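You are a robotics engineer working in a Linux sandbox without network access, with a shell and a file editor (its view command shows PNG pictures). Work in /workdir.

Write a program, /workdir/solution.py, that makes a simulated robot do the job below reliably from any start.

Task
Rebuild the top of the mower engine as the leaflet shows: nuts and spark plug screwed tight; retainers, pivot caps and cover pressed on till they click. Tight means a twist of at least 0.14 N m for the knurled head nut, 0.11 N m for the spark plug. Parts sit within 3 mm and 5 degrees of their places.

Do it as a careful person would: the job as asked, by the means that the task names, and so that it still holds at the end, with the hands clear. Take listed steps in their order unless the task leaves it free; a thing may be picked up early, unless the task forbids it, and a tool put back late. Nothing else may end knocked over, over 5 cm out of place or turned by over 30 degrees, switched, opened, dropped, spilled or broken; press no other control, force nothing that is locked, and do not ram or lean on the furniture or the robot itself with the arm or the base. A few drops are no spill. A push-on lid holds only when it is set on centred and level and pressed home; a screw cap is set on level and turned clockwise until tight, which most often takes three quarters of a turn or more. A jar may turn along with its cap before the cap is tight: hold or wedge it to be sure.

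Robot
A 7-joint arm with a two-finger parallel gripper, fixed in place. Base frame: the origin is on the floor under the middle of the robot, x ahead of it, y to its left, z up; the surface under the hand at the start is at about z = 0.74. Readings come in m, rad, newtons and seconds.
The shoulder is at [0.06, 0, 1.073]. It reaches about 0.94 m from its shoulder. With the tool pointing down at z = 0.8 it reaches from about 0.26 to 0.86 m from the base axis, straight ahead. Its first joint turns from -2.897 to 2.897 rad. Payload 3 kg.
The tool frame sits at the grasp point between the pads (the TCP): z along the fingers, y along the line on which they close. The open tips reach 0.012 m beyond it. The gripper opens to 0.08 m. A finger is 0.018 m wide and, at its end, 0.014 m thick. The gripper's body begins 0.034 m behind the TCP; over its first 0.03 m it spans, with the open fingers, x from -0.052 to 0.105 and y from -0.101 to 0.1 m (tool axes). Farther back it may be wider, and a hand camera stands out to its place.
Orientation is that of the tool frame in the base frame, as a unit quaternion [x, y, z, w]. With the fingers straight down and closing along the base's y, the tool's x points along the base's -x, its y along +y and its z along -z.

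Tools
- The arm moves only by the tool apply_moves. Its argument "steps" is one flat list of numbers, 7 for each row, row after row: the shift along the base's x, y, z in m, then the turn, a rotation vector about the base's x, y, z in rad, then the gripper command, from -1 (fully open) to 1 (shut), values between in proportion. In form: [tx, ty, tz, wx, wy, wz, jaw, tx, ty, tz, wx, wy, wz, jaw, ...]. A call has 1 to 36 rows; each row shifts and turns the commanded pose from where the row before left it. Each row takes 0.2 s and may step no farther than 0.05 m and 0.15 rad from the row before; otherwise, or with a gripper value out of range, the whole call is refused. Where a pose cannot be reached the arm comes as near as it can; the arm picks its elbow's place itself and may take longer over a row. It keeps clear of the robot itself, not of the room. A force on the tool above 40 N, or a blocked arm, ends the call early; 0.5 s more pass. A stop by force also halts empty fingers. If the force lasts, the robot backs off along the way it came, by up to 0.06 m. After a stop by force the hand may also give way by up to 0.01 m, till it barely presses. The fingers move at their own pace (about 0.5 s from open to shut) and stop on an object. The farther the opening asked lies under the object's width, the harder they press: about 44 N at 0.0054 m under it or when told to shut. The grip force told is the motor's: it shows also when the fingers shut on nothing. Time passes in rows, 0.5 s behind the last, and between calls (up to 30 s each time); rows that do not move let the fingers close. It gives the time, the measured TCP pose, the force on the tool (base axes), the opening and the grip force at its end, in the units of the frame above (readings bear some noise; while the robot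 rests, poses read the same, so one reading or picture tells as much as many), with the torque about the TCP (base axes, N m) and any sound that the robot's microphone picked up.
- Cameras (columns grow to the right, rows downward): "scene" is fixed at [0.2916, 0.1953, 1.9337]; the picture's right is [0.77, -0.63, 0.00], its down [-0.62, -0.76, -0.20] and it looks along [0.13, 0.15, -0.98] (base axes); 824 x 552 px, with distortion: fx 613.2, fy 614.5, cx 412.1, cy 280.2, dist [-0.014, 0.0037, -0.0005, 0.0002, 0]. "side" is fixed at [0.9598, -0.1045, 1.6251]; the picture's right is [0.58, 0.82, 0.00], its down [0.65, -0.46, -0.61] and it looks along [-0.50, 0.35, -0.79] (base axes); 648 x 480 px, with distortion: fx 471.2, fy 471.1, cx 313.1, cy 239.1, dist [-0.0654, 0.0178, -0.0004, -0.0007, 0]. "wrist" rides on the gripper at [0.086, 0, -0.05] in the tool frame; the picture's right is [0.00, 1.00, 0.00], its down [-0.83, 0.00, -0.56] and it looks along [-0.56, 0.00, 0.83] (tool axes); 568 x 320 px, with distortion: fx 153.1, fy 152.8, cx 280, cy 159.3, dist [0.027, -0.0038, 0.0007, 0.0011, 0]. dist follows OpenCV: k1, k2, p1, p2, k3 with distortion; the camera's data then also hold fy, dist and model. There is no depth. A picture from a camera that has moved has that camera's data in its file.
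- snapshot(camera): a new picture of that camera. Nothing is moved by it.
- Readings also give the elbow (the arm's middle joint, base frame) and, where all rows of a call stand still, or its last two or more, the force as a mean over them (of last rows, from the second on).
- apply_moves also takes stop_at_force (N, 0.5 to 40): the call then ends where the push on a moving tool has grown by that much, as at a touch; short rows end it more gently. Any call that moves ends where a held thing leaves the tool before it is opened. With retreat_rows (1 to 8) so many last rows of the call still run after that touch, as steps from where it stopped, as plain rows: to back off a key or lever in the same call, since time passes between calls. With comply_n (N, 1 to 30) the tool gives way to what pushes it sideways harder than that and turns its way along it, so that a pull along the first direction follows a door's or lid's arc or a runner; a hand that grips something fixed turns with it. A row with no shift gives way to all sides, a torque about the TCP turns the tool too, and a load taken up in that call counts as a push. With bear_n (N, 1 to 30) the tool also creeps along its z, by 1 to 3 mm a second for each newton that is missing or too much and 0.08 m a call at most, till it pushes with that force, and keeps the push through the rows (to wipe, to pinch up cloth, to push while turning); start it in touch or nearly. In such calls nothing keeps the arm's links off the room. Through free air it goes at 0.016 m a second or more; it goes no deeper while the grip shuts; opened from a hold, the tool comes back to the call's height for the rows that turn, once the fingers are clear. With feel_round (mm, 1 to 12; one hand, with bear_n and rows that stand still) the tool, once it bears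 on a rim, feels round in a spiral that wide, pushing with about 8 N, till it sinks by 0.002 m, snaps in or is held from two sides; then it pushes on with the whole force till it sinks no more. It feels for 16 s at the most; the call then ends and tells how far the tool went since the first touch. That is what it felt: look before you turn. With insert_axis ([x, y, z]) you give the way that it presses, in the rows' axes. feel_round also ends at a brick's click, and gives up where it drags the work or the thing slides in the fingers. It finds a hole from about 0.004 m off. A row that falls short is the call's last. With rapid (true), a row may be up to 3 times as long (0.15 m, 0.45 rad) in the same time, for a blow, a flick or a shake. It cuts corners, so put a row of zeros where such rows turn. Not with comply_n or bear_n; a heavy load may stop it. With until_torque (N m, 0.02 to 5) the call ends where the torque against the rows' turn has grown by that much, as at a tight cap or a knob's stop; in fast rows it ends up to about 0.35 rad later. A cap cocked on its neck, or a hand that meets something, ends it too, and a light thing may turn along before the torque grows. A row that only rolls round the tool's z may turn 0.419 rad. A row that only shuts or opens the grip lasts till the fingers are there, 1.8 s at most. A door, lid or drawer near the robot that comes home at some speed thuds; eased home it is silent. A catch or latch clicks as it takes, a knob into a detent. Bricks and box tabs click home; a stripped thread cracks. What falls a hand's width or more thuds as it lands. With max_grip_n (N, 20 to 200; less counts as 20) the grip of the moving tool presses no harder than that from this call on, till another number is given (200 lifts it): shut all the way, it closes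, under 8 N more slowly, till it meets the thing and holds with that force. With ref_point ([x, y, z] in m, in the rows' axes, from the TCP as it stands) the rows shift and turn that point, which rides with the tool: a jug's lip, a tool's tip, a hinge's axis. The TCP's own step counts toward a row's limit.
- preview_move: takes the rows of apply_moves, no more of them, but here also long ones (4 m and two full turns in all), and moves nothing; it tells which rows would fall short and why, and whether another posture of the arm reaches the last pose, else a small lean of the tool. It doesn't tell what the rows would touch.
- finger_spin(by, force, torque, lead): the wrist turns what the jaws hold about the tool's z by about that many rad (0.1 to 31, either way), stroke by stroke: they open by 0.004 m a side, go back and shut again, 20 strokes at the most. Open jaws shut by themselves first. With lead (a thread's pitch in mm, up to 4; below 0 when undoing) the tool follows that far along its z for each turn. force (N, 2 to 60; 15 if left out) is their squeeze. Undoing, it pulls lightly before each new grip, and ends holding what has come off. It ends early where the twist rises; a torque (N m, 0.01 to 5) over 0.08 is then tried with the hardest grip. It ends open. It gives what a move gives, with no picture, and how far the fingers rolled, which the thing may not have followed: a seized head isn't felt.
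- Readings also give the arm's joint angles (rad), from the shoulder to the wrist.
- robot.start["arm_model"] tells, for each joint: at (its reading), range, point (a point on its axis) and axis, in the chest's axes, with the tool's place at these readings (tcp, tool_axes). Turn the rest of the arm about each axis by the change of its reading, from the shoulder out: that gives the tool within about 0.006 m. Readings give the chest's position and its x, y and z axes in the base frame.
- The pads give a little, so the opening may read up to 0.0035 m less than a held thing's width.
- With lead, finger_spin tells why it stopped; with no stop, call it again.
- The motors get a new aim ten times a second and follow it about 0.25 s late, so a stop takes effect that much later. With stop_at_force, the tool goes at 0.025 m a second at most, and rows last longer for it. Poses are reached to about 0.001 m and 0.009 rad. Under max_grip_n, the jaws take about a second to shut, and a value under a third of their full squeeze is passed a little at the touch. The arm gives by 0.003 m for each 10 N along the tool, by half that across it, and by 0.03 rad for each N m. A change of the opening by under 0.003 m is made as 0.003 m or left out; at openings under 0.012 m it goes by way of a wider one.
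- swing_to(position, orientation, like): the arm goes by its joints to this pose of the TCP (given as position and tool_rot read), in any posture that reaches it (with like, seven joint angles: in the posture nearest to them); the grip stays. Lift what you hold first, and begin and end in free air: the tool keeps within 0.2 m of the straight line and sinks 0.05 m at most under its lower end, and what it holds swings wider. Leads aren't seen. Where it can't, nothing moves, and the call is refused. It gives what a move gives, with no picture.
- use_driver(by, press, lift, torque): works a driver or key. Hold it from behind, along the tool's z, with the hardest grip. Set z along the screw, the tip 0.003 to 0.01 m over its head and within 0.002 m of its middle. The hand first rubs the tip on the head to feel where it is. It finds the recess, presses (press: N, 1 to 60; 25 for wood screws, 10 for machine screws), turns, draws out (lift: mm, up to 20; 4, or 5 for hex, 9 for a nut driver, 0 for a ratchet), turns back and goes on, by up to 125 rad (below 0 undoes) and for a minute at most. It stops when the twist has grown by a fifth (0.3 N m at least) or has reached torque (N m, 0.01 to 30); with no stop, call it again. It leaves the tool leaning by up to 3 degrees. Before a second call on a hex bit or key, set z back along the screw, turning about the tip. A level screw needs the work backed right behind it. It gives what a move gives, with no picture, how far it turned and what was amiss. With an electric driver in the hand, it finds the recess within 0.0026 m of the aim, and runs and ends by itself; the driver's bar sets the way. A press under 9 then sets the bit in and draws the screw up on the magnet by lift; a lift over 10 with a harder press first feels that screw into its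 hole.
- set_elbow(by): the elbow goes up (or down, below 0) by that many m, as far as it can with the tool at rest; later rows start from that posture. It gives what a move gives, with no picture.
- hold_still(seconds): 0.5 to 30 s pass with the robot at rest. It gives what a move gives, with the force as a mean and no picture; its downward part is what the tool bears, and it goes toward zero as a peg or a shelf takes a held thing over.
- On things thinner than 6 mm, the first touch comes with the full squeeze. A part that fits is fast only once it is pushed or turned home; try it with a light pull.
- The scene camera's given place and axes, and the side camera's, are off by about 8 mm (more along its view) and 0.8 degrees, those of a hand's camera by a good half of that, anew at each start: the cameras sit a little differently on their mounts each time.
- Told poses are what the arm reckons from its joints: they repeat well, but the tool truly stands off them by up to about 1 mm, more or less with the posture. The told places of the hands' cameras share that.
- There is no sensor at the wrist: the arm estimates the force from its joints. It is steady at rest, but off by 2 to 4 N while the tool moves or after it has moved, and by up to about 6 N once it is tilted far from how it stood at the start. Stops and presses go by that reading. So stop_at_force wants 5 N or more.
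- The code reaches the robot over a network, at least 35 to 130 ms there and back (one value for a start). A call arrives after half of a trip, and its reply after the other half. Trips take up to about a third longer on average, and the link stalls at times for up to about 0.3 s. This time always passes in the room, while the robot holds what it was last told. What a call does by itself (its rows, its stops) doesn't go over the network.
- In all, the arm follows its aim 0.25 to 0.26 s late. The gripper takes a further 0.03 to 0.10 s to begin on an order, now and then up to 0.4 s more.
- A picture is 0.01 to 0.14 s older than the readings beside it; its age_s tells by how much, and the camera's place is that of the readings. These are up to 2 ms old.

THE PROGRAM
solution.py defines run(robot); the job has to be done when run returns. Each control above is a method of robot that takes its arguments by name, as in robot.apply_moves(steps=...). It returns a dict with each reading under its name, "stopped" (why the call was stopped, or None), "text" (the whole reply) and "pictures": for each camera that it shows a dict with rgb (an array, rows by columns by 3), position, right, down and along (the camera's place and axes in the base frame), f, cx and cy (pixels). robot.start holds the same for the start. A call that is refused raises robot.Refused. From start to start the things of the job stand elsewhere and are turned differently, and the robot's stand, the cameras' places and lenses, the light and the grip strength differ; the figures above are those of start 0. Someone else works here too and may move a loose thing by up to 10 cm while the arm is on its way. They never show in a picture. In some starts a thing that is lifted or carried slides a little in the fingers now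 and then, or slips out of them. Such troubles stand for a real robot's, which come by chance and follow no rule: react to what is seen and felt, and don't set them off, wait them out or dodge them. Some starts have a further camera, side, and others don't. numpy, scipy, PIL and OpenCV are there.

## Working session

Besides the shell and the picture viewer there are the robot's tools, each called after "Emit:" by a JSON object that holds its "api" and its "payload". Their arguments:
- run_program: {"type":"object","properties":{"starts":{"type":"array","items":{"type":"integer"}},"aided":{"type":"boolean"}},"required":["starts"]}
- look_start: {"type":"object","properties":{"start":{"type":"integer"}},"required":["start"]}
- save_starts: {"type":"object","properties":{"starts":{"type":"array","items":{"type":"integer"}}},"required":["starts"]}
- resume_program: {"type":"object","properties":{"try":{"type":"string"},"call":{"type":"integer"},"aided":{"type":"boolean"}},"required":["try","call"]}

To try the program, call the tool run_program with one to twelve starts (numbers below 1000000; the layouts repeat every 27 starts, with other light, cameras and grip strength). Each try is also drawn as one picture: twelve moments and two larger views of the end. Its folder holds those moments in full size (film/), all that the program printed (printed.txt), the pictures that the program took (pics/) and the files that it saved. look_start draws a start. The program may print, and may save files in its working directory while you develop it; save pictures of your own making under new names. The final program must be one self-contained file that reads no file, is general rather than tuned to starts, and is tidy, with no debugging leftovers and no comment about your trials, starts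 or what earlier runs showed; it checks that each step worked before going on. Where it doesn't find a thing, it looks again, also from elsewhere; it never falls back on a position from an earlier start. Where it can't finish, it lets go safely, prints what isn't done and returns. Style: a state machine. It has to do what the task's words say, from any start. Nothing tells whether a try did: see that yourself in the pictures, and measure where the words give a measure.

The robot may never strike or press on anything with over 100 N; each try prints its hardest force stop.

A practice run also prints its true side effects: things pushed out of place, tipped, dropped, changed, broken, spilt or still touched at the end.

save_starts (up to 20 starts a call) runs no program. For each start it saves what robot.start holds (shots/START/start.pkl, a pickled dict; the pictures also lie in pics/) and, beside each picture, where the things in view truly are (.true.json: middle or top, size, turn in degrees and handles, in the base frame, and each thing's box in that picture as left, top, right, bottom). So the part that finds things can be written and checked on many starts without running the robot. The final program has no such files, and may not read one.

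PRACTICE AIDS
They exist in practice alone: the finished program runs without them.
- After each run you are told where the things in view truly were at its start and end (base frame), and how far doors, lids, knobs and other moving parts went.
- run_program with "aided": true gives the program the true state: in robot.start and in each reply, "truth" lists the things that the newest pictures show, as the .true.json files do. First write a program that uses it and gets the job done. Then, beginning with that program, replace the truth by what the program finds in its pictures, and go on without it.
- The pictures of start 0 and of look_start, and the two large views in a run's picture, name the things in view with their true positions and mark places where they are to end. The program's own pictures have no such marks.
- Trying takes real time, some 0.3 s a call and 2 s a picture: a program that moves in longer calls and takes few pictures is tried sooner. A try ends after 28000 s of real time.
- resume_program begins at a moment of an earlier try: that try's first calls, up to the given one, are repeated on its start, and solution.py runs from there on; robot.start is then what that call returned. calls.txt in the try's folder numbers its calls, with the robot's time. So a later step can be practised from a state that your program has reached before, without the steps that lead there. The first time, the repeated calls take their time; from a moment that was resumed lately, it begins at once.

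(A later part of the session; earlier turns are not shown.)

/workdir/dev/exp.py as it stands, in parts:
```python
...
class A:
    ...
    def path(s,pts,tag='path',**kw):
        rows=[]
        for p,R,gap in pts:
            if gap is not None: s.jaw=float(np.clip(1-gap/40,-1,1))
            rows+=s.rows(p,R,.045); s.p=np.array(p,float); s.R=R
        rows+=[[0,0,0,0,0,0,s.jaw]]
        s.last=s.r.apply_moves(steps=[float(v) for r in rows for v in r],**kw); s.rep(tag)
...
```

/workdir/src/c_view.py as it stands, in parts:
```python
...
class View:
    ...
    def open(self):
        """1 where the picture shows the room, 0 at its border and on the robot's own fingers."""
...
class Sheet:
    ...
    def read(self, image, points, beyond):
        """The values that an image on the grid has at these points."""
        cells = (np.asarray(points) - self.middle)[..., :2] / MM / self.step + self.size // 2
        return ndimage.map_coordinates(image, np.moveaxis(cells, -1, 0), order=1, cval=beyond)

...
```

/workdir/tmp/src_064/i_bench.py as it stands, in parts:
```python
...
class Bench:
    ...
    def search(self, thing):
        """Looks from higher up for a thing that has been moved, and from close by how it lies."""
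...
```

Emit:
{"api": "run_program", "payload": {"starts": [108,109,110,114,115,116,124,125,126,129,130,131], "aided": false}}

```text
start 108: the program ran to its end; ended at 1954 s after 1131 calls; force stops 0; side effects: none; picture: runs/064_start108/film.png
truly, at the start (base frame, m): copper head gasket middle [0.352, 0.639, 0.755], turned -45.0 degrees; cylinder head middle [0.282, 0.479, 0.78], turned 61.0 degrees; push rod middle [0.792, 0.309, 0.808], turned -55.0 degrees; valve spring middle [0.792, 0.112, 0.75], turned -63.0 degrees; rocker arm middle [0.493, 0.662, 0.745], turned -95.0 degrees; push rod middle [0.821, 0.265, 0.808], turned -55.0 degrees; valve spring middle [0.622, 0.263, 0.75], turned -72.0 degrees; rocker arm middle [0.112, 0.561, 0.745], turned -97.0 degrees; knurled head nut middle [0.645, 0.06, 0.749], turned 83.0 degrees; knurled head nut middle [0.571, 0.204, 0.749], turned 74.0 degrees; knurled head nut middle [0.703, 0.12, 0.749], turned -41.0 degrees; knurled head nut middle [0.389, 0.279, 0.749], turned 146.0 degrees; spark plug middle [0.472, 0.281, 0.75], turned -160.0 degrees; spring retainer middle [0.594, 0.497, 0.744], turned -80.0 degrees; spring retainer middle [0.773, 0.195, 0.744], turned 91.0 degrees; red pivot cap middle [0.69, 0.368, 0.748], turned 101.0 degrees
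truly, at the end (base frame, m): copper head gasket middle [0.492, 0.422, 0.901], turned -45.0 degrees; cylinder head middle [0.493, 0.422, 0.942], turned -45.0 degrees; push rod middle [0.535, 0.442, 0.903], turned -45.0 degrees; valve spring middle [0.473, 0.426, 0.945], turned 23.0 degrees; rocker arm middle [0.494, 0.445, 0.971], turned 135.0 degrees; push rod middle [0.512, 0.464, 0.903], turned -46.0 degrees; valve spring middle [0.497, 0.403, 0.945], turned -157.0 degrees; rocker arm middle [0.516, 0.422, 0.971], turned 135.0 degrees; knurled head nut middle [0.475, 0.472, 0.944], turned -138.0 degrees; knurled head nut middle [0.429, 0.426, 0.944], turned -138.0 degrees; knurled head nut middle [0.496, 0.358, 0.944], turned 115.0 degrees; knurled head nut middle [0.543, 0.404, 0.944], turned -56.0 degrees; spark plug middle [0.462, 0.391, 0.958], turned -175.0 degrees; spring retainer middle [0.474, 0.426, 0.96], turned -21.0 degrees; spring retainer middle [0.497, 0.403, 0.96], turned 69.0 degrees; red pivot cap middle [0.516, 0.422, 0.978], turned -117.0 degrees
Trouble: the arm was stopped on its way.
Trouble: there is no free way up.
The engine's top is rebuilt.

start 109: the program ran to its end; ended at 1996 s after 1138 calls; force stops 0; side effects: none; picture: runs/064_start109/film.png
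truly, at the start (base frame, m): copper head gasket middle [0.602, 0.422, 0.755], turned -98.0 degrees; cylinder head middle [0.445, 0.407, 0.78], turned -93.0 degrees; push rod middle [0.645, -0.057, 0.808], turned -82.0 degrees; valve spring middle [0.63, -0.195, 0.75], turned 171.0 degrees; rocker arm middle [0.379, 0.65, 0.745], turned -133.0 degrees; push rod middle [0.651, -0.109, 0.808], turned -82.0 degrees; valve spring middle [0.474, -0.031, 0.75], turned -6.0 degrees; rocker arm middle [0.42, 0.261, 0.745], turned 174.0 degrees; knurled head nut middle [0.56, 0.028, 0.749], turned 115.0 degrees; knurled head nut middle [0.552, -0.074, 0.749], turned -113.0 degrees; knurled head nut middle [0.475, -0.227, 0.749], turned -165.0 degrees; knurled head nut middle [0.349, 0.083, 0.749], turned 63.0 degrees; spark plug middle [0.697, 0.106, 0.75], turned 115.0 degrees; spring retainer middle [0.364, 0.142, 0.744], turned 81.0 degrees; spring retainer middle [0.409, 0.097, 0.744], turned 92.0 degrees; red pivot cap middle [0.557, -0.209, 0.748], turned 95.0 degrees
truly, at the end (base frame, m): copper head gasket middle [0.546, 0.201, 0.901], turned -90.0 degrees; cylinder head middle [0.548, 0.201, 0.942], turned -90.0 degrees; push rod middle [0.591, 0.184, 0.903], turned -90.0 degrees; valve spring middle [0.537, 0.186, 0.945], turned 80.0 degrees; rocker arm middle [0.565, 0.184, 0.971], turned 90.0 degrees; push rod middle [0.591, 0.216, 0.903], turned -89.0 degrees; valve spring middle [0.538, 0.217, 0.945], turned 143.0 degrees; rocker arm middle [0.564, 0.217, 0.971], turned 90.0 degrees; knurled head nut middle [0.504, 0.248, 0.944], turned -135.0 degrees; knurled head nut middle [0.57, 0.248, 0.944], turned 45.0 degrees; knurled head nut middle [0.504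, 0.152, 0.944], turned 91.0 degrees; knurled head nut middle [0.57, 0.152, 0.944], turned -157.0 degrees; spark plug middle [0.504, 0.201, 0.958], turned 172.0 degrees; spring retainer middle [0.538, 0.217, 0.96], turned 157.0 degrees; spring retainer middle [0.538, 0.185, 0.96], turned 68.0 degrees; red pivot cap middle [0.565, 0.185, 0.978], turned -174.0 degrees
Trouble: the arm was stopped on its way.
The engine's top is rebuilt.

start 110: the program ran to its end; ended at 2051 s after 1117 calls; force stops 0; side effects: eng nut3 on the floor; picture: runs/064_start110/film.png
truly, at the start (base frame, m): copper head gasket middle [0.754, 0.218, 0.755], turned -101.0 degrees; cylinder head middle [0.573, 0.184, 0.78], turned 51.0 degrees; push rod middle [0.855, -0.284, 0.808], turned -111.0 degrees; valve spring middle [0.747, -0.151, 0.75], turned 159.0 degrees; rocker arm middle [0.782, 0.427, 0.745], turned 1.0 degrees; push rod middle [0.835, -0.333, 0.808], turned -111.0 degrees; valve spring middle [0.545, -0.155, 0.75], turned -154.0 degrees; rocker arm middle [0.634, 0.499, 0.745], turned 131.0 degrees; knurled head nut middle [0.578, -0.387, 0.749], turned 160.0 degrees; knurled head nut middle [0.549, 0.014, 0.749], turned -110.0 degrees; knurled head nut middle [0.585, -0.343, 0.749], turned 153.0 degrees; knurled head nut middle [0.678, -0.248, 0.749], turned 52.0 degrees; spark plug middle [0.627, -0.147, 0.75], turned -75.0 degrees; spring retainer middle [0.677, -0.349, 0.744], turned 23.0 degrees; spring retainer middle [0.524, -0.359, 0.744], turned 109.0 degrees; red pivot cap middle [0.541, -0.267, 0.748], turned -44.0 degrees
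truly, at the end (base frame, m): copper head gasket middle [0.696, 0.0, 0.901], turned -90.0 degrees; cylinder head middle [0.697, -0.001, 0.942], turned -90.0 degrees; push rod middle [0.855, -0.284, 0.808], turned -111.0 degrees; valve spring middle [0.747, -0.151, 0.75], turned 159.0 degrees; rocker arm middle [0.782, 0.427, 0.745], turned 1.0 degrees; push rod middle [0.835, -0.333, 0.808], turned -111.0 degrees; valve spring middle [0.545, -0.155, 0.75], turned -154.0 degrees; rocker arm middle [0.634, 0.499, 0.745], turned 131.0 degrees; knurled head nut middle [0.72, -0.048, 0.944], turned -78.0 degrees; knurled head nut middle [0.72, 0.048, 0.944], turned -1.0 degrees; knurled head nut middle [0.654, -0.048, 0.944], turned -133.0 degrees; knurled head nut middle [-0.406, 0.274, 0.009], turned -97.0 degrees; spark plug middle [0.627, -0.147, 0.75], turned -75.0 degrees; spring retainer middle [0.677, -0.349, 0.744], turned 23.0 degrees; spring retainer middle [0.524, -0.359, 0.744], turned 109.0 degrees; red pivot cap middle [0.541, -0.267, 0.748], turned -44.0 degrees
Trouble: the arm was stopped on its way.
Trouble: the arm was stopped on its way.
Trouble: the arm was stopped on its way.
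Trouble: the arm was stopped on its way.
Trouble: the nut is not where it was.
Trouble: no nut is in sight.
Trouble: no nut is in sight.
Trouble: no nut is in sight.
Trouble: no nut is in sight.
Trouble: no nut is in sight.
Not done: nut, spark plug, spring, spring, retainer, retainer, push rod, push rod, rocker, rocker, pivot cap, pivot cap, cover.

start 114: the program ran to its end; ended at 1897 s after 1094 calls; force stops 0; side effects: none; picture: runs/064_start114/film.png
truly, at the start (base frame, m): copper head gasket middle [0.329, 0.614, 0.755], turned -34.0 degrees; cylinder head middle [0.197, 0.425, 0.78], turned -32.0 degrees; push rod middle [0.647, 0.196, 0.808], turned -44.0 degrees; valve spring middle [0.435, 0.099, 0.75], turned -81.0 degrees; rocker arm middle [0.155, 0.689, 0.745], turned -90.0 degrees; push rod middle [0.684, 0.158, 0.808], turned -44.0 degrees; valve spring middle [0.548, 0.044, 0.75], turned 44.0 degrees; rocker arm middle [0.277, 0.733, 0.745], turned 162.0 degrees; knurled head nut middle [0.502, 0.188, 0.749], turned 104.0 degrees; knurled head nut middle [0.406, 0.135, 0.749], turned 35.0 degrees; knurled head nut middle [0.722, 0.443, 0.749], turned -24.0 degrees; knurled head nut middle [0.369, 0.223, 0.749], turned -122.0 degrees; spark plug middle [0.72, -0.004, 0.75], turned 170.0 degrees; spring retainer middle [0.606, -0.013, 0.744], turned -123.0 degrees; spring retainer middle [0.765, 0.109, 0.744], turned 137.0 degrees; red pivot cap middle [0.575, 0.384, 0.748], turned -142.0 degrees
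truly, at the end (base frame, m): copper head gasket middle [0.422, 0.351, 0.901], turned -45.0 degrees; cylinder head middle [0.423, 0.352, 0.942], turned -45.0 degrees; push rod middle [0.464, 0.371, 0.903], turned -45.0 degrees; valve spring middle [0.427, 0.333, 0.945], turned -142.0 degrees; rocker arm middle [0.423, 0.375, 0.971], turned 136.0 degrees; push rod middle [0.442, 0.394, 0.903], turned -45.0 degrees; valve spring middle [0.404, 0.355, 0.945], turned 90.0 degrees; rocker arm middle [0.447, 0.352, 0.971], turned -45.0 degrees; knurled head nut middle [0.404, 0.402, 0.944], turned 134.0 degrees; knurled head nut middle [0.426, 0.287, 0.944], turned 137.0 degrees; knurled head nut middle [0.472, 0.334, 0.944], turned 151.0 degrees; knurled head nut middle [0.358, 0.355, 0.944], turned 30.0 degrees; spark plug middle [0.392, 0.32, 0.958], turned -174.0 degrees; spring retainer middle [0.427, 0.333, 0.96], turned -113.0 degrees; spring retainer middle [0.404, 0.356, 0.96], turned -132.0 degrees; red pivot cap middle [0.423, 0.375, 0.978], turned -79.0 degrees
The engine's top is rebuilt.

start 115: the program ran to its end; ended at 1965 s after 1144 calls; force stops 0; side effects: none; picture: runs/064_start115/film.png
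truly, at the start (base frame, m): copper head gasket middle [0.219, 0.649, 0.755], turned -54.0 degrees; cylinder head middle [0.056, 0.56, 0.78], turned -17.0 degrees; push rod middle [0.599, 0.321, 0.808], turned -39.0 degrees; valve spring middle [0.496, 0.193, 0.75], turned -144.0 degrees; rocker arm middle [0.022, 0.799, 0.745], turned -59.0 degrees; push rod middle [0.639, 0.287, 0.808], turned -39.0 degrees; valve spring middle [0.19, 0.338, 0.75], turned -85.0 degrees; rocker arm middle [0.165, 0.797, 0.745], turned -50.0 degrees; knurled head nut middle [0.348, 0.28, 0.749], turned -128.0 degrees; knurled head nut middle [0.176, 0.401, 0.749], turned 161.0 degrees; knurled head nut middle [0.568, 0.238, 0.749], turned 146.0 degrees; knurled head nut middle [0.596, 0.207, 0.749], turned -75.0 degrees; spark plug middle [0.483, 0.491, 0.75], turned -111.0 degrees; spring retainer middle [0.297, 0.284, 0.744], turned -127.0 degrees; spring retainer middle [0.667, 0.233, 0.744], turned 15.0 degrees; red pivot cap middle [0.237, 0.35, 0.748], turned 122.0 degrees
truly, at the end (base frame, m): copper head gasket middle [0.315, 0.458, 0.901], turned -45.0 degrees; cylinder head middle [0.316, 0.458, 0.942], turned -45.0 degrees; push rod middle [0.358, 0.478, 0.903], turned -45.0 degrees; valve spring middle [0.298, 0.463, 0.945], turned 158.0 degrees; rocker arm middle [0.34, 0.459, 0.971], turned 136.0 degrees; push rod middle [0.336, 0.501, 0.903], turned -45.0 degrees; valve spring middle [0.321, 0.44, 0.945], turned -174.0 degrees; rocker arm middle [0.316, 0.482, 0.971], turned 136.0 degrees; knurled head nut middle [0.252, 0.461, 0.944], turned 0.0 degrees; knurled head nut middle [0.298, 0.508, 0.944], turned -89.0 degrees; knurled head nut middle [0.366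, 0.44, 0.944], turned -52.0 degrees; knurled head nut middle [0.32, 0.393, 0.944], turned 3.0 degrees; spark plug middle [0.285, 0.427, 0.958], turned -160.0 degrees; spring retainer middle [0.321, 0.44, 0.96], turned 127.0 degrees; spring retainer middle [0.298, 0.463, 0.96], turned 112.0 degrees; red pivot cap middle [0.34, 0.459, 0.978], turned -149.0 degrees
Trouble: the arm was stopped on its way.
Trouble: the arm was stopped on its way.
The engine's top is rebuilt.

start 116: the program ran to its end; ended at 2386 s after 1245 calls; force stops 0; side effects: eng nut1 on the floor; picture: runs/064_start116/film.png
truly, at the start (base frame, m): copper head gasket middle [0.5, 0.654, 0.755], turned -97.0 degrees; cylinder head middle [0.295, 0.591, 0.78], turned -85.0 degrees; push rod middle [0.495, 0.126, 0.808], turned -71.0 degrees; valve spring middle [0.63, 0.381, 0.75], turned 129.0 degrees; rocker arm middle [0.392, 0.641, 0.745], turned 15.0 degrees; push rod middle [0.51, 0.076, 0.808], turned -71.0 degrees; valve spring middle [0.315, 0.323, 0.75], turned -33.0 degrees; rocker arm middle [0.656, 0.436, 0.745], turned -109.0 degrees; knurled head nut middle [0.31, 0.187, 0.749], turned -180.0 degrees; knurled head nut middle [0.584, 0.337, 0.749], turned -119.0 degrees; knurled head nut middle [0.388, -0.028, 0.749], turned -100.0 degrees; knurled head nut middle [0.609, 0.167, 0.749], turned -116.0 degrees; spark plug middle [0.601, 0.262, 0.75], turned 27.0 degrees; spring retainer middle [0.335, 0.25, 0.744], turned -14.0 degrees; spring retainer middle [0.337, -0.053, 0.744], turned 31.0 degrees; red pivot cap middle [0.335, 0.042, 0.748], turned 14.0 degrees
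truly, at the end (base frame, m): copper head gasket middle [0.447, 0.401, 0.901], turned -90.0 degrees; cylinder head middle [0.448, 0.4, 0.942], turned -90.0 degrees; push rod middle [0.495, 0.126, 0.808], turned -71.0 degrees; valve spring middle [0.63, 0.381, 0.75], turned 129.0 degrees; rocker arm middle [0.697, -0.141, 0.745], turned -102.0 degrees; push rod middle [0.51, 0.076, 0.808], turned -71.0 degrees; valve spring middle [0.315, 0.323, 0.75], turned -33.0 degrees; rocker arm middle [0.656, 0.436, 0.745], turned -109.0 degrees; knurled head nut middle [0.404, 0.352, 0.944], turned -113.0 degrees; knurled head nut middle [0.943, 0.733, 0.009], turned -173.0 degrees; knurled head nut middle [0.47, 0.352, 0.944], turned 0.0 degrees; knurled head nut middle [0.47, 0.448, 0.944], turned -49.0 degrees; spark plug middle [0.601, 0.262, 0.75], turned 27.0 degrees; spring retainer middle [0.335, 0.25, 0.744], turned -14.0 degrees; spring retainer middle [0.337, -0.053, 0.744], turned 31.0 degrees; red pivot cap middle [0.335, 0.042, 0.748], turned 14.0 degrees
Trouble: a swing was stopped.
Trouble: the nut is not where it was.
Trouble: no nut is in sight.
Trouble: no nut is in sight.
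Trouble: no nut is in sight.
Trouble: no nut is in sight.
Trouble: no nut is in sight.
Trouble: no nut is in sight.
Trouble: no nut is in sight.
Trouble: no nut is in sight.
Not done: nut, spark plug, spring, spring, retainer, retainer, push rod, push rod, rocker, rocker, pivot cap, pivot cap, cover.

start 124: the program ran to its end; ended at 1898 s after 1108 calls; force stops 0; side effects: none; picture: runs/064_start124/film.png
truly, at the start (base frame, m): copper head gasket middle [0.297, 0.677, 0.755], turned -33.0 degrees; cylinder head middle [0.146, 0.537, 0.78], turned -60.0 degrees; push rod middle [0.64, 0.289, 0.808], turned -54.0 degrees; valve spring middle [0.214, 0.42, 0.75], turned 37.0 degrees; rocker arm middle [0.242, 0.816, 0.745], turned 105.0 degrees; push rod middle [0.669, 0.246, 0.808], turned -54.0 degrees; valve spring middle [0.723, 0.212, 0.75], turned -121.0 degrees; rocker arm middle [0.159, 0.75, 0.745], turned 76.0 degrees; knurled head nut middle [0.524, 0.184, 0.749], turned -122.0 degrees; knurled head nut middle [0.571, 0.428, 0.749], turned -121.0 degrees; knurled head nut middle [0.552, 0.256, 0.749], turned -95.0 degrees; knurled head nut middle [0.351, 0.278, 0.749], turned 136.0 degrees; spark plug middle [0.574, 0.361, 0.75], turned -47.0 degrees; spring retainer middle [0.611, 0.013, 0.744], turned 5.0 degrees; spring retainer middle [0.57, 0.156, 0.744], turned 39.0 degrees; red pivot cap middle [0.477, 0.568, 0.748], turned 104.0 degrees
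truly, at the end (base frame, m): copper head gasket middle [0.386, 0.458, 0.901], turned -45.0 degrees; cylinder head middle [0.387, 0.458, 0.942], turned -45.0 degrees; push rod middle [0.43, 0.477, 0.903], turned -33.0 degrees; valve spring middle [0.392, 0.439, 0.945], turned -22.0 degrees; rocker arm middle [0.387, 0.482, 0.971], turned -45.0 degrees; push rod middle [0.407, 0.5, 0.903], turned -45.0 degrees; valve spring middle [0.368, 0.462, 0.945], turned -136.0 degrees; rocker arm middle [0.411, 0.459, 0.971], turned -45.0 degrees; knurled head nut middle [0.369, 0.508, 0.944], turned -1.0 degrees; knurled head nut middle [0.322, 0.461, 0.944], turned 40.0 degrees; knurled head nut middle [0.39, 0.393, 0.944], turned 59.0 degrees; knurled head nut middle [0.437, 0.44, 0.944], turned -115.0 degrees; spark plug middle [0.356, 0.427, 0.958], turned -155.0 degrees; spring retainer middle [0.391, 0.44, 0.96], turned 6.0 degrees; spring retainer middle [0.369, 0.462, 0.96], turned 129.0 degrees; red pivot cap middle [0.41, 0.459, 0.978], turned -96.0 degrees
Trouble: the arm was stopped on its way.
The engine's top is rebuilt.

start 125: the program ran to its end; ended at 2153 s after 1198 calls; force stops 0; side effects: none; picture: runs/064_start125/film.png
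truly, at the start (base frame, m): copper head gasket middle [0.313, 0.665, 0.755], turned -30.0 degrees; cylinder head middle [0.226, 0.525, 0.78], turned -36.0 degrees; push rod middle [0.655, 0.265, 0.808], turned -43.0 degrees; valve spring middle [0.562, 0.142, 0.75], turned 34.0 degrees; rocker arm middle [0.134, 0.622, 0.745], turned 156.0 degrees; push rod middle [0.693, 0.229, 0.808], turned -43.0 degrees; valve spring middle [0.264, 0.409, 0.75], turned 72.0 degrees; rocker arm middle [0.232, 0.829, 0.745], turned 115.0 degrees; knurled head nut middle [0.675, 0.108, 0.749], turned -2.0 degrees; knurled head nut middle [0.754, 0.344, 0.749], turned 135.0 degrees; knurled head nut middle [0.622, 0.049, 0.749], turned 151.0 degrees; knurled head nut middle [0.641, 0.157, 0.749], turned 167.0 degrees; spark plug middle [0.612, 0.22, 0.75], turned 10.0 degrees; spring retainer middle [0.681, -0.011, 0.744], turned 46.0 degrees; spring retainer middle [0.64, 0.413, 0.744], turned 108.0 degrees; red pivot cap middle [0.55, 0.349, 0.748], turned -172.0 degrees
truly, at the end (base frame, m): copper head gasket middle [0.457, 0.458, 0.901], turned -45.0 degrees; cylinder head middle [0.458, 0.458, 0.942], turned -45.0 degrees; push rod middle [0.499, 0.478, 0.903], turned -45.0 degrees; valve spring middle [0.463, 0.438, 0.945], turned 34.0 degrees; rocker arm middle [0.459, 0.481, 0.971], turned -44.0 degrees; push rod middle [0.477, 0.501, 0.903], turned -44.0 degrees; valve spring middle [0.44, 0.461, 0.945], turned -166.0 degrees; rocker arm middle [0.482, 0.459, 0.971], turned -44.0 degrees; knurled head nut middle [0.508, 0.44, 0.944], turned 149.0 degrees; knurled head nut middle [0.44, 0.508, 0.944], turned -162.0 degrees; knurled head nut middle [0.393, 0.461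, 0.944], turned -50.0 degrees; knurled head nut middle [0.461, 0.393, 0.944], turned -83.0 degrees; spark plug middle [0.427, 0.426, 0.958], turned -174.0 degrees; spring retainer middle [0.462, 0.439, 0.96], turned 48.0 degrees; red pivot cap middle [0.458, 0.481, 0.978], turned -137.0 degrees; valve cover middle [0.469, 0.469, 0.971], turned 136.0 degrees
Trouble: no spark plug is in sight.
The engine's top is rebuilt.

start 126: the program ran to its end; ended at 1992 s after 1156 calls; force stops 0; side effects: none; picture: runs/064_start126/film.png
truly, at the start (base frame, m): copper head gasket middle [0.758, 0.104, 0.755], turned -107.0 degrees; cylinder head middle [0.528, 0.128, 0.78], turned 175.0 degrees; push rod middle [0.678, -0.379, 0.808], turned -94.0 degrees; valve spring middle [0.511, -0.279, 0.75], turned -148.0 degrees; rocker arm middle [0.537, 0.299, 0.745], turned 19.0 degrees; push rod middle [0.673, -0.432, 0.808], turned -94.0 degrees; valve spring middle [0.749, -0.437, 0.75], turned 61.0 degrees; rocker arm middle [0.758, 0.234, 0.745], turned -28.0 degrees; knurled head nut middle [0.715, -0.267, 0.749], turned 169.0 degrees; knurled head nut middle [0.462, -0.106, 0.749], turned 162.0 degrees; knurled head nut middle [0.642, -0.51, 0.749], turned 169.0 degrees; knurled head nut middle [0.888, -0.24, 0.749], turned -175.0 degrees; spark plug middle [0.781, -0.227, 0.75], turned -84.0 degrees; spring retainer middle [0.548, -0.52, 0.744], turned 117.0 degrees; spring retainer middle [0.672, -0.25, 0.744], turned 77.0 degrees; red pivot cap middle [0.761, -0.535, 0.748], turned -120.0 degrees
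truly, at the end (base frame, m): copper head gasket middle [0.647, -0.1, 0.901], turned -90.0 degrees; cylinder head middle [0.648, -0.101, 0.942], turned -90.0 degrees; push rod middle [0.691, -0.117, 0.903], turned -91.0 degrees; valve spring middle [0.638, -0.116, 0.945], turned 167.0 degrees; rocker arm middle [0.665, -0.117, 0.971], turned -90.0 degrees; push rod middle [0.691, -0.085, 0.903], turned -90.0 degrees; valve spring middle [0.639, -0.085, 0.945], turned 67.0 degrees; rocker arm middle [0.665, -0.084, 0.971], turned 90.0 degrees; knurled head nut middle [0.604, -0.052, 0.944], turned -77.0 degrees; knurled head nut middle [0.67, -0.052, 0.944], turned -134.0 degrees; knurled head nut middle [0.604, -0.148, 0.944], turned 0.0 degrees; knurled head nut middle [0.67, -0.148, 0.944], turned -68.0 degrees; spark plug middle [0.604, -0.101, 0.958], turned 140.0 degrees; spring retainer middle [0.638, -0.117, 0.96], turned 69.0 degrees; spring retainer middle [0.638, -0.085, 0.96], turned 114.0 degrees; red pivot cap middle [0.665, -0.085, 0.978], turned -27.0 degrees
The engine's top is rebuilt.

start 129: the program ran to its end; ended at 2196 s after 1206 calls; force stops 0; side effects: none; picture: runs/064_start129/film.png
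truly, at the start (base frame, m): copper head gasket middle [0.395, 0.555, 0.755], turned -64.0 degrees; cylinder head middle [0.24, 0.427, 0.78], turned -53.0 degrees; push rod middle [0.733, 0.193, 0.808], turned -45.0 degrees; valve spring middle [0.744, 0.065, 0.75], turned -127.0 degrees; rocker arm middle [0.235, 0.824, 0.745], turned 3.0 degrees; push rod middle [0.769, 0.154, 0.808], turned -45.0 degrees; valve spring middle [0.713, 0.023, 0.75], turned 139.0 degrees; rocker arm middle [0.311, 0.663, 0.745], turned -30.0 degrees; knurled head nut middle [0.707, 0.428, 0.749], turned 14.0 degrees; knurled head nut middle [0.579, 0.005, 0.749], turned 105.0 degrees; knurled head nut middle [0.615, 0.193, 0.749], turned -68.0 degrees; knurled head nut middle [0.643, 0.28, 0.749], turned 164.0 degrees; spark plug middle [0.807, 0.184, 0.75], turned 22.0 degrees; spring retainer middle [0.625, 0.073, 0.744], turned 13.0 degrees; spring retainer middle [0.77, 0.324, 0.744], turned -80.0 degrees; red pivot cap middle [0.651, 0.408, 0.748], turned -93.0 degrees
truly, at the end (base frame, m): copper head gasket middle [0.492, 0.351, 0.901], turned -45.0 degrees; cylinder head middle [0.493, 0.352, 0.942], turned -46.0 degrees; push rod middle [0.535, 0.37, 0.903], turned -56.0 degrees; valve spring middle [0.476, 0.356, 0.945], turned -51.0 degrees; push rod middle [0.513, 0.393, 0.903], turned -31.0 degrees; valve spring middle [0.497, 0.333, 0.945], turned 138.0 degrees; rocker arm middle [0.517, 0.352, 0.971], turned 134.0 degrees; knurled head nut middle [0.475, 0.402, 0.944], turned 26.0 degrees; knurled head nut middle [0.429, 0.355, 0.944], turned -74.0 degrees; knurled head nut middle [0.496, 0.287, 0.944], turned 0.0 degrees; knurled head nut middle [0.543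, 0.334, 0.944], turned 18.0 degrees; spark plug middle [0.462, 0.321, 0.958], turned -167.0 degrees; spring retainer middle [0.497, 0.333, 0.96], turned 18.0 degrees; spring retainer middle [0.475, 0.356, 0.96], turned -142.0 degrees; red pivot cap middle [0.494, 0.375, 0.978], turned 15.0 degrees; red pivot cap middle [0.517, 0.352, 0.978], turned 15.0 degrees
Trouble: the arm was stopped on its way.
Trouble: the nut has fallen back.
Trouble: the nut does not lie as it did.
Trouble: the push rod does not go into its hole.
The engine's top is rebuilt.

start 130: the program ran to its end; ended at 2509 s after 1410 calls; force stops 0; side effects: none; picture: runs/064_start130/film.png
truly, at the start (base frame, m): copper head gasket middle [0.171, 0.592, 0.755], turned -44.0 degrees; cylinder head middle [0.001, 0.665, 0.78], turned 40.0 degrees; push rod middle [0.58, 0.33, 0.808], turned -13.0 degrees; valve spring middle [0.393, 0.147, 0.75], turned 37.0 degrees; rocker arm middle [0.268, 0.657, 0.745], turned -126.0 degrees; push rod middle [0.631, 0.318, 0.808], turned -13.0 degrees; valve spring middle [0.422, 0.315, 0.75], turned -4.0 degrees; rocker arm middle [0.135, 0.774, 0.745], turned -21.0 degrees; knurled head nut middle [0.543, 0.085, 0.749], turned -165.0 degrees; knurled head nut middle [0.465, 0.288, 0.749], turned 32.0 degrees; knurled head nut middle [0.213, 0.307, 0.749], turned -20.0 degrees; knurled head nut middle [0.308, 0.245, 0.749], turned -125.0 degrees; spark plug middle [0.674, 0.37, 0.75], turned 45.0 degrees; spring retainer middle [0.517, 0.23, 0.744], turned 177.0 degrees; spring retainer middle [0.464, 0.501, 0.744], turned -167.0 degrees; red pivot cap middle [0.578, 0.117, 0.748], turned -64.0 degrees
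truly, at the end (base frame, m): copper head gasket middle [0.316, 0.457, 0.901], turned -45.0 degrees; cylinder head middle [0.316, 0.458, 0.942], turned -45.0 degrees; push rod middle [0.359, 0.476, 0.903], turned -45.0 degrees; valve spring middle [0.321, 0.441, 0.945], turned -98.0 degrees; rocker arm middle [0.341, 0.459, 0.971], turned 135.0 degrees; push rod middle [0.336, 0.499, 0.903], turned 175.0 degrees; valve spring middle [0.298, 0.464, 0.945], turned 84.0 degrees; rocker arm middle [0.317, 0.482, 0.971], turned 135.0 degrees; knurled head nut middle [0.366, 0.44, 0.944], turned -120.0 degrees; knurled head nut middle [0.298, 0.508, 0.944], turned 44.0 degrees; knurled head nut middle [0.252, 0.461, 0.944], turned 159.0 degrees; knurled head nut middle [0.32, 0.393, 0.944], turned -92.0 degrees; spark plug middle [0.285, 0.427, 0.958], turned -161.0 degrees; spring retainer middle [0.298, 0.462, 0.96], turned 110.0 degrees; red pivot cap middle [0.34, 0.459, 0.978], turned 65.0 degrees; red pivot cap middle [0.317, 0.482, 0.978], turned -2.0 degrees
Trouble: a swing was stopped.
Trouble: a swing was stopped.
Trouble: the fingers did not close on the push rod as they should.
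Trouble: the fingers did not close on the push rod as they should.
Trouble: the arm was stopped on its way.
The engine's top is rebuilt.

start 131: the program ran to its end; ended at 1821 s after 1049 calls; force stops 0; side effects: none; picture: runs/064_start131/film.png
truly, at the start (base frame, m): copper head gasket middle [0.262, 0.651, 0.755], turned -45.0 degrees; cylinder head middle [0.154, 0.568, 0.78], turned 134.0 degrees; push rod middle [0.612, 0.236, 0.808], turned -46.0 degrees; valve spring middle [0.466, 0.302, 0.75], turned -56.0 degrees; rocker arm middle [0.033, 0.555, 0.745], turned 47.0 degrees; push rod middle [0.647, 0.197, 0.808], turned -46.0 degrees; valve spring middle [0.283, 0.319, 0.75], turned 80.0 degrees; rocker arm middle [0.196, 0.419, 0.745], turned 57.0 degrees; knurled head nut middle [0.265, 0.372, 0.749], turned -169.0 degrees; knurled head nut middle [0.565, 0.066, 0.749], turned -54.0 degrees; knurled head nut middle [0.541, 0.172, 0.749], turned -137.0 degrees; knurled head nut middle [0.342, 0.283, 0.749], turned -59.0 degrees; spark plug middle [0.596, 0.414, 0.75], turned -160.0 degrees; spring retainer middle [0.397, 0.273, 0.744], turned -99.0 degrees; spring retainer middle [0.325, 0.35, 0.744], turned -177.0 degrees; red pivot cap middle [0.478, 0.256, 0.748], turned -28.0 degrees
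truly, at the end (base frame, m): copper head gasket middle [0.387, 0.457, 0.901], turned -45.0 degrees; cylinder head middle [0.387, 0.458, 0.942], turned -45.0 degrees; push rod middle [0.43, 0.478, 0.903], turned -45.0 degrees; valve spring middle [0.368, 0.463, 0.945], turned -87.0 degrees; rocker arm middle [0.411, 0.458, 0.971], turned -45.0 degrees; push rod middle [0.407, 0.5, 0.903], turned -45.0 degrees; valve spring middle [0.391, 0.44, 0.945], turned 66.0 degrees; rocker arm middle [0.388, 0.482, 0.971], turned -45.0 degrees; knurled head nut middle [0.369, 0.508, 0.944], turned -43.0 degrees; knurled head nut middle [0.322, 0.461, 0.944], turned 91.0 degrees; knurled head nut middle [0.39, 0.393, 0.944], turned 20.0 degrees; knurled head nut middle [0.437, 0.44, 0.944], turned 100.0 degrees; spark plug middle [0.356, 0.427, 0.958], turned -160.0 degrees; spring retainer middle [0.391, 0.44, 0.96], turned -148.0 degrees; spring retainer middle [0.369, 0.462, 0.96], turned 156.0 degrees; red pivot cap middle [0.41, 0.459, 0.978], turned 166.0 degrees
The engine's top is rebuilt.
```

```bash
cd /workdir; cp solution.py tmp/final_064.py; ls runs/064_start110; head -5 runs/064_start110/calls.txt | cut -c1-300; grep -n -i "left the tool\|thud\|stopped" runs/064_start110/calls.txt | cut -c1-260 | head -20; tail -3 runs/064_start110/calls.txt | cut -c1-200
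```

```text
calls.txt
film
film.png
pics
printed.txt
solution.py
1 0.1 s snapshot
2 0.1 s snapshot
3 2.4 s apply_moves
4 2.5 s snapshot
5 4.3 s apply_moves
1115 2045.5 s snapshot
1116 2048.8 s apply_moves
1117 2050.8 s apply_moves
```

View /workdir/runs/064_start110/film.png

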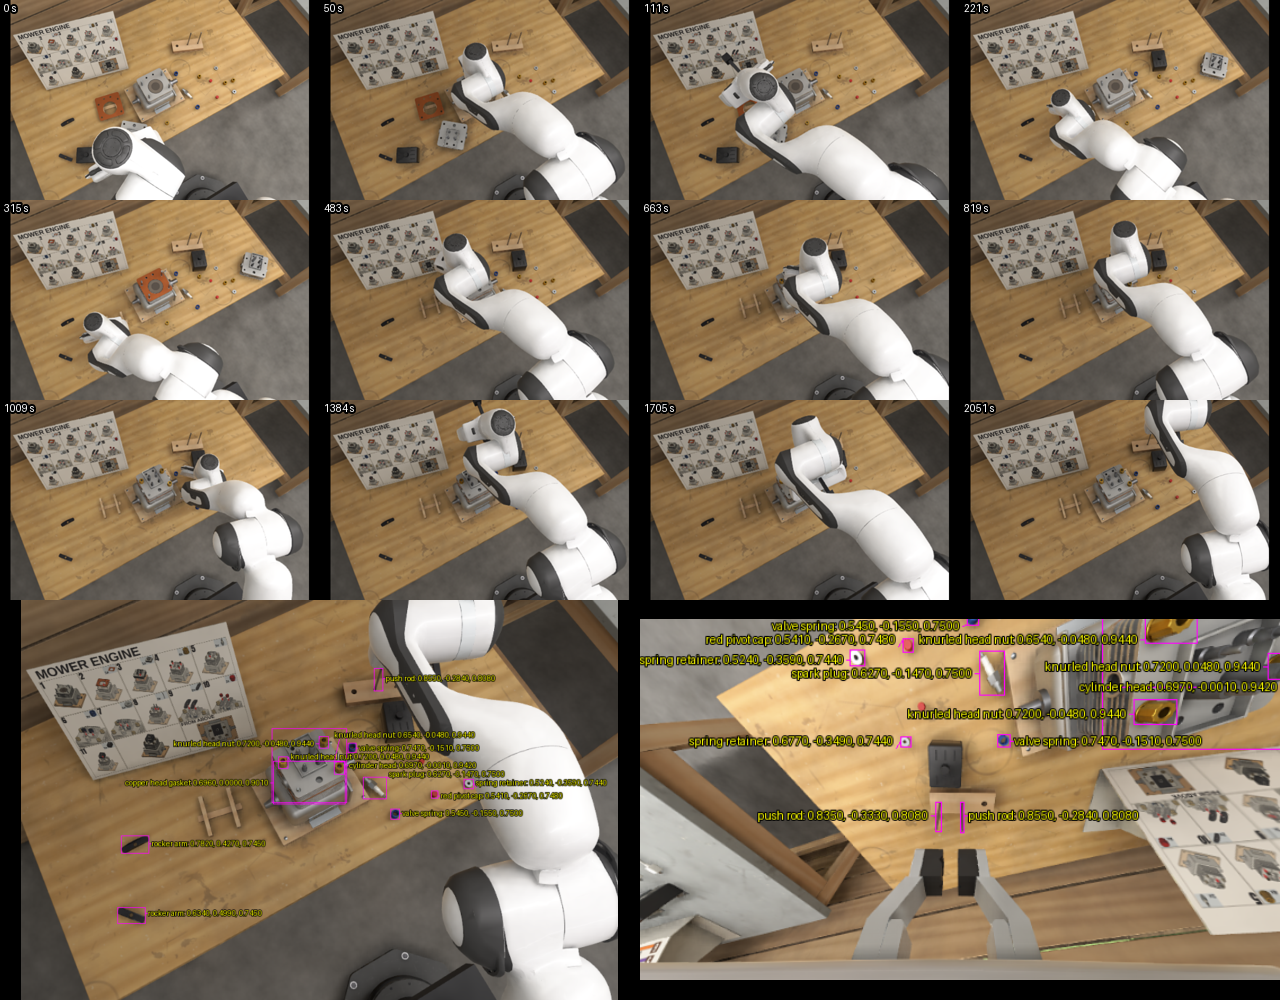

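```bash
cd /workdir; cat dev/devkit.py | head -120; grep -h "left the tool" runs/05[2-9]_*/notes.txt runs/06[01]_*/notes.txt | wc -l; head -3 runs/061_start95/trace.txt | cut -c1-400
```

```text
import signal,pickle,os,glob,io,time,traceback,numpy as np,enum,sys
G=None; R=None; LOG=None
def fmt(v):
    if isinstance(v,(bool,np.bool_)): return str(int(v))
    if isinstance(v,np.ndarray): return '('+','.join(fmt(x) for x in v.ravel())+')'
    if isinstance(v,(float,np.floating)): return ('%.2f'%v if abs(v)<2 else '%.1f'%v)
    return str(v)
def note(*a,**k):
    line=' '.join([str(x) for x in a]+[f'{n}={fmt(v)}' for n,v in k.items()])
    if LOG: LOG.write(f'[{R.n} v{R.count-1} t{R.last["time"]:.0f}] '+line+'\n'); LOG.flush()
    else: print(line)
def lookup(name): return G[name]
def member(cls,name): return G[cls][name]
def stepn(k): return G['STEPS'][k]
def robot(): return R
def kindn(name,tilt=0): return next(v for v in list(G.values())+list(G["FALLEN"]) if isinstance(v,G["Kind"]) and v.name==name and (round(v.rest.tilt,1) if v.righted else 0)==tilt)
def none(): return None
class P(pickle.Pickler):
    def reducer_override(s,o):
        if isinstance(o,type) and G.get(o.__name__) is o: return lookup,(o.__name__,)
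        if isinstance(o,enum.Enum): return member,(type(o).__name__,o.name)
        if isinstance(o,G["Kind"]): return kindn,(o.name,round(o.rest.tilt,1) if o.righted else 0)
        if isinstance(o,G['Step']): return stepn,(G['STEPS'].index(o),)
        if isinstance(o,Rec): return robot,()
        if isinstance(o,G['View']): return none,()
        if isinstance(o,G['Sheet']):
            import copy; d={k:v for k,v in o.__dict__.items() if k in('middle','step','size')}
            return sheet,(d,)
        if isinstance(o,G['Table']): return table,({k:(np.float16(v) if k=='inland' else v) for k,v in o.__dict__.items()},)
        return NotImplemented
def sheet(d):
    s=object.__new__(G['Sheet']); s.__dict__.update(d); s.points=s.point(*np.indices((s.size,s.size))); return s
def table(d):
    s=object.__new__(G['Table']); s.__dict__.update(d); s.inland=np.float64(s.inland); return s
def key(r): return '%.1f_%.4f_%.4f'%(r['time'],r['position'][0],r['position'][2])
def checkpoint(job):
    if R is None: return
    os.makedirs('ck',exist_ok=True)
    with open('ck/%04d_%s.pkl'%(R.n,job.state.name),'wb') as f: P(f).dump(job)
    note('==',job.state.name,job.steps[0].kind.name if job.steps else '',cpu=time.process_time()-R.cpu0,wall=time.time()-R.t0)
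class Rec:
    def __init__(s,robot):
        s.r=robot; s.start=robot.start; s.Refused=robot.Refused; s.last={k:v for k,v in robot.start.items() if k!='pictures'}; s.n=0
        s.f=open('views.pkl','wb'); s.count=0; s.c=open('trace.txt','w'); s.t0=time.time(); s.cpu0=time.process_time(); s.job=None; s.cpu1=s.cpu0
    def __getattr__(s,name):
        f=getattr(s.r,name)
        def call(**kw):
            cpu=time.process_time()-s.cpu1
            if cpu>6: note('slow',cpu=cpu,effort=s.job and s.job.chain.effort)
            signal.setitimer(signal.ITIMER_VIRTUAL,200)
            out=f(**kw); s.n+=1; s.cpu1=time.process_time()
            if name=='snapshot':
                j=s.job; fr=sys._getframe(); tag=[]
                while fr: tag.append(fr.f_code.co_name); fr=fr.f_back
                ctx=j and dict(mount=j.arm.mount,deck=j.deck and (j.deck.p,j.deck.R),load=j.load and (j.load.kind.name,j.load.pose.p,j.load.pose.R),step=len(j.steps),
                    things=[(t.kind.name,t.pose.p,t.pose.R,t in j.mounted) for t in j.things])
                pickle.dump((' '.join(tag[2:6]),dict(s.last,truth=out.get('truth'),call=s.n,ctx=ctx),dict(out['pictures'][kw['camera']])),s.f); s.f.flush(); s.count+=1
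            else:
                s.last={k:v for k,v in out.items() if k not in('pictures','truth')}
                x={k:v for k,v in s.last.items() if k not in KNOWN and v is not None}
                s.c.write(f"{s.n} {name} n{len(kw.get('steps',[]))//7} {({k:v for k,v in kw.items() if k not in('steps','position','orientation','like')}) or ''} t{out['time']} p{out['position']} F{out['ft_force']} T{out['wrist_torque']} g{out['finger_gap']} {out['grip_force']} q{out['joint angles']} {x or ''}\n"); s.c.flush()
                odd={k:v for k,v in x.items() if not(k.startswith('stopped') and ('as much as' in str(v) or 'as much as' in k))}
                odd.pop('the tool went since the first touch',None)
                if odd: note('!!',str(odd)[:260])
            return out
        return call
KNOWN=('text','time','position','tool_rot','ft_force','wrist_torque','finger_gap','grip_force','joint angles','elbow','chest position','chest axes','mean force','stops so far',"joints allow a turn about the tool's z of")
def run(robot):
    global R,LOG
    R=Rec(robot); LOG=open('notes.txt','w')
    if robot.start['time']>0:
        path=open('/workdir/tmp/resume.txt').read().strip()
        job=pickle.load(open(path,'rb')); R.n=int(os.path.basename(path)[:4]); job.arm.robot=R
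        if abs(np.array(robot.start['position'])-job.arm.pose.p).max()>.002: print('RESUME MISMATCH',robot.start['position'],job.arm.pose.p); return
    else: job=G['Job'](R)
    R.job=job; job.chain.effort=0
    if os.path.exists('/workdir/tmp/hook.py'): G['job']=job; exec(open('/workdir/tmp/hook.py').read(),G)
    job.run()
37
3 apply_moves n5  t1.8 p[0.1213, 0.5166, 1.1238] F[0.0, 0.0, 0.0] T[0.0, 0.0, 0.0] g0.08 0.1 q[1.328, -0.119, 0.119, 2.068, 0.016, 1.192, 1.44] 
4 swing_to n0  t4.5 p[0.1231, 0.5278, 1.1721] F[0.4, 0.0, -0.6] T[-0.18, 0.14, -0.05] g0.08 0.1 q[1.386, 0.288, 0.08, 1.386, -0.016, 1.991, 0.014] 
5 apply_moves n5  t6.1 p[0.122, 0.5279, 1.1719] F[0.7, 0.5, -1.0] T[-0.2, 0.09, -0.16] g0.08 0.0 q[1.388, 0.286, 0.08, 1.388, -0.014, 1.991, 0.017] 
```

```bash
cd /workdir; cat > tmp/drops.py <<'E'
import glob,re,sys,os
import numpy as np
for d in sorted(glob.glob('/workdir/runs/0*')):
    if int(os.path.basename(d)[:3])<int(sys.argv[1]) or not os.path.exists(d+'/notes.txt') or not os.path.exists(d+'/trace.txt'): continue
    N=open(d+'/notes.txt').read().split('\n'); T={int(l.split()[0]):l for l in open(d+'/trace.txt')}
    grip=None
    for i,l in enumerate(N):
        m=re.match(r'\[(\d+) v\d+ t(\d+)\] (grip (.*?) gap|held tcp)',l)
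        if m: grip=(int(m[1]),m[4] or 'gasket')
        if 'left the tool' in l and grip:
            c=int(re.match(r'\[(\d+)',l)[1]); t=lambda k:float(re.search(r' t([\d.]+) p',T[k])[1]); p=lambda k:np.array(eval(re.search(r' p(\[.*?\])',T[k])[1]))
            g=max(k for k in T if k<=grip[0]); b=max(k for k in T if k<c)
            s=next((x for x in N[i:i+40] if '] search' in x or 'not where it was' in x),'')
            print(os.path.basename(d)[:13].ljust(13),grip[1].ljust(10),T[c].split()[1][:5],'dt=%.1f'%(t(c)-t(g)),'h0=%3.0f h=%3.0f'%((p(b)[2]-.74)*1e3,(p(c)[2]-.74)*1e3),'dxy=%3.0f'%(np.linalg.norm((p(c)-p(b))[:2])*1e3),re.sub(r'^\[.*?\] ','',s)[:90])
E
python tmp/drops.py 45
```

```text
045_start0    retainer   apply dt=1.5 h0= 15 h= 65 dxy=  9 
046_start0    cover      apply dt=1.2 h0= 71 h=120 dxy=  8 
047_start0    nut        apply dt=18.3 h0=228 h=248 dxy=  0 
049_start0    cover      apply dt=61.8 h0=103 h=143 dxy=  0 
051_start0    retainer   apply dt=1.2 h0= 16 h= 65 dxy=  1 
051_start1    cover      apply dt=1.3 h0= 50 h= 95 dxy=  1 
051_start4    head       swing dt=88.1 h0=372 h=384 dxy=167 search head moved=11.6
051_start7    cover      apply dt=3.7 h0=100 h=241 dxy=  0 TROUBLE the cover is not where it was 
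052_start10   head       apply dt=1.6 h0= 49 h= 96 dxy= 17 
052_start10   head       apply dt=3.3 h0= 94 h=184 dxy= 27 
052_start13   head       apply dt=4.3 h0= 98 h=366 dxy=  0 
052_start13   rocker     apply dt=4.6 h0= 64 h=339 dxy= 41 
052_start18   nut        apply dt=1.3 h0= 19 h= 68 dxy=  0 search nut moved=30.5
054_start10   head       apply dt=1.6 h0= 47 h= 98 dxy=  0 search head moved=1.26
054_start13   nut        apply dt=4.0 h0= 68 h=267 dxy= 71 search nut moved=16.0
054_start13   nut        swing dt=7.9 h0=343 h=343 dxy=265 search nut moved=90.3
054_start13   nut        apply dt=1.4 h0= 19 h= 68 dxy=  1 search nut moved=24.6
054_start13   retainer   apply dt=1.3 h0= 16 h= 60 dxy=  8 search retainer moved=5.6
055_start17   head       apply dt=1.2 h0= 48 h= 96 dxy=  1 search head moved=2.0
055_start17   nut        apply dt=1.4 h0= 19 h= 69 dxy=  0 search nut moved=5.0
055_start18   nut        apply dt=4.4 h0= 69 h=341 dxy= 74 search nut moved=0.00
055_start18   nut        swing dt=7.3 h0=342 h=322 dxy= 88 search nut moved=159.8
055_start18   spring     apply dt=1.2 h0= 23 h= 69 dxy=  1 search spring moved=3.5
055_start21   rocker     apply dt=4.4 h0= 64 h=339 dxy= 10 search rocker moved=2.9
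055_start21   gasket     apply dt=1.7 h0= 98 h=137 dxy=  1 search gasket moved=59.1
055_start22   nut        swing dt=6.2 h0=342 h=343 dxy= 23 search nut moved=3.5
055_start22   nut        apply dt=1.7 h0= 18 h= 68 dxy=  0 search nut moved=30.4
055_start22   nut        apply dt=1.5 h0= 18 h= 67 dxy=  1 search nut moved=2.5
055_start22   rocker     apply dt=4.3 h0= 64 h=336 dxy=  1 search rocker moved=2.7
055_start22   pivot cap  apply dt=3.6 h0= 69 h=184 dxy= 48 search pivot cap moved=193.3
055_start4    rocker     apply dt=3.7 h0= 64 h=253 dxy=  0 search rocker moved=11.2
056_start16   rocker     apply dt=1.6 h0= 14 h= 64 dxy=  1 search rocker moved=3.5
056_start16   cover      apply dt=1.4 h0= 50 h=100 dxy=  1 search cover moved=1.97
056_start25   head       swing dt=7.8 h0=373 h=377 dxy= 76 search head moved=26.3
059_start19   push rod   apply dt=15.5 h0=423 h=298 dxy= 28 
061_start85   rocker     apply dt=8.3 h0= 68 h= 29 dxy=  1 search rocker moved=1.01 at=(-256.1,-112.2,-160.0) tilt=0.00
061_start86   cover      apply dt=3.5 h0=100 h=205 dxy= 35 search cover moved=64.1 at=(-520.3,-13.3,-160.0) tilt=0.00
061_start86   retainer   apply dt=3.6 h0= 66 h=198 dxy= 46 search retainer moved=13.5 at=(179.0,84.9,-160.0) tilt=0.00
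061_start93   retainer   swing dt=6.2 h0=338 h=342 dxy=206 search retainer moved=16.0 at=(228.0,-10.3,-160.0) tilt=0.00
061_start93   push rod   apply dt=19.4 h0=375 h=267 dxy=  0 
061_start95   push rod   swing dt=7.3 h0=448 h=449 dxy=241 search push rod moved=238.3 at=(260.3,104.7,-161.1) tilt=0.15
061_start95   cover      swing dt=6.6 h0=375 h=375 dxy= 44 search cover moved=141.5 at=(-279.6,-182.2,-160.0) tilt=0.00
061_start95   cover      apply dt=6.2 h0=375 h=266 dxy= 21 search cover moved=67.5 at=(-430.7,-27.3,-160.0) tilt=0.00
061_start95   cover      apply dt=1.5 h0= 50 h= 99 dxy=  1 
061_start96   rocker     apply dt=2.0 h0= 16 h= 64 dxy= 15 search rocker moved=8.4 at=(-148.0,163.3,-160.0) tilt=0.00
063_start14   cover      apply dt=1.7 h0= 50 h=100 dxy=  0 
063_start19   cover      apply dt=13.8 h0=395 h=117 dxy=  0 
063_start22   cover      swing dt=8.5 h0=374 h=383 dxy=  8 
```

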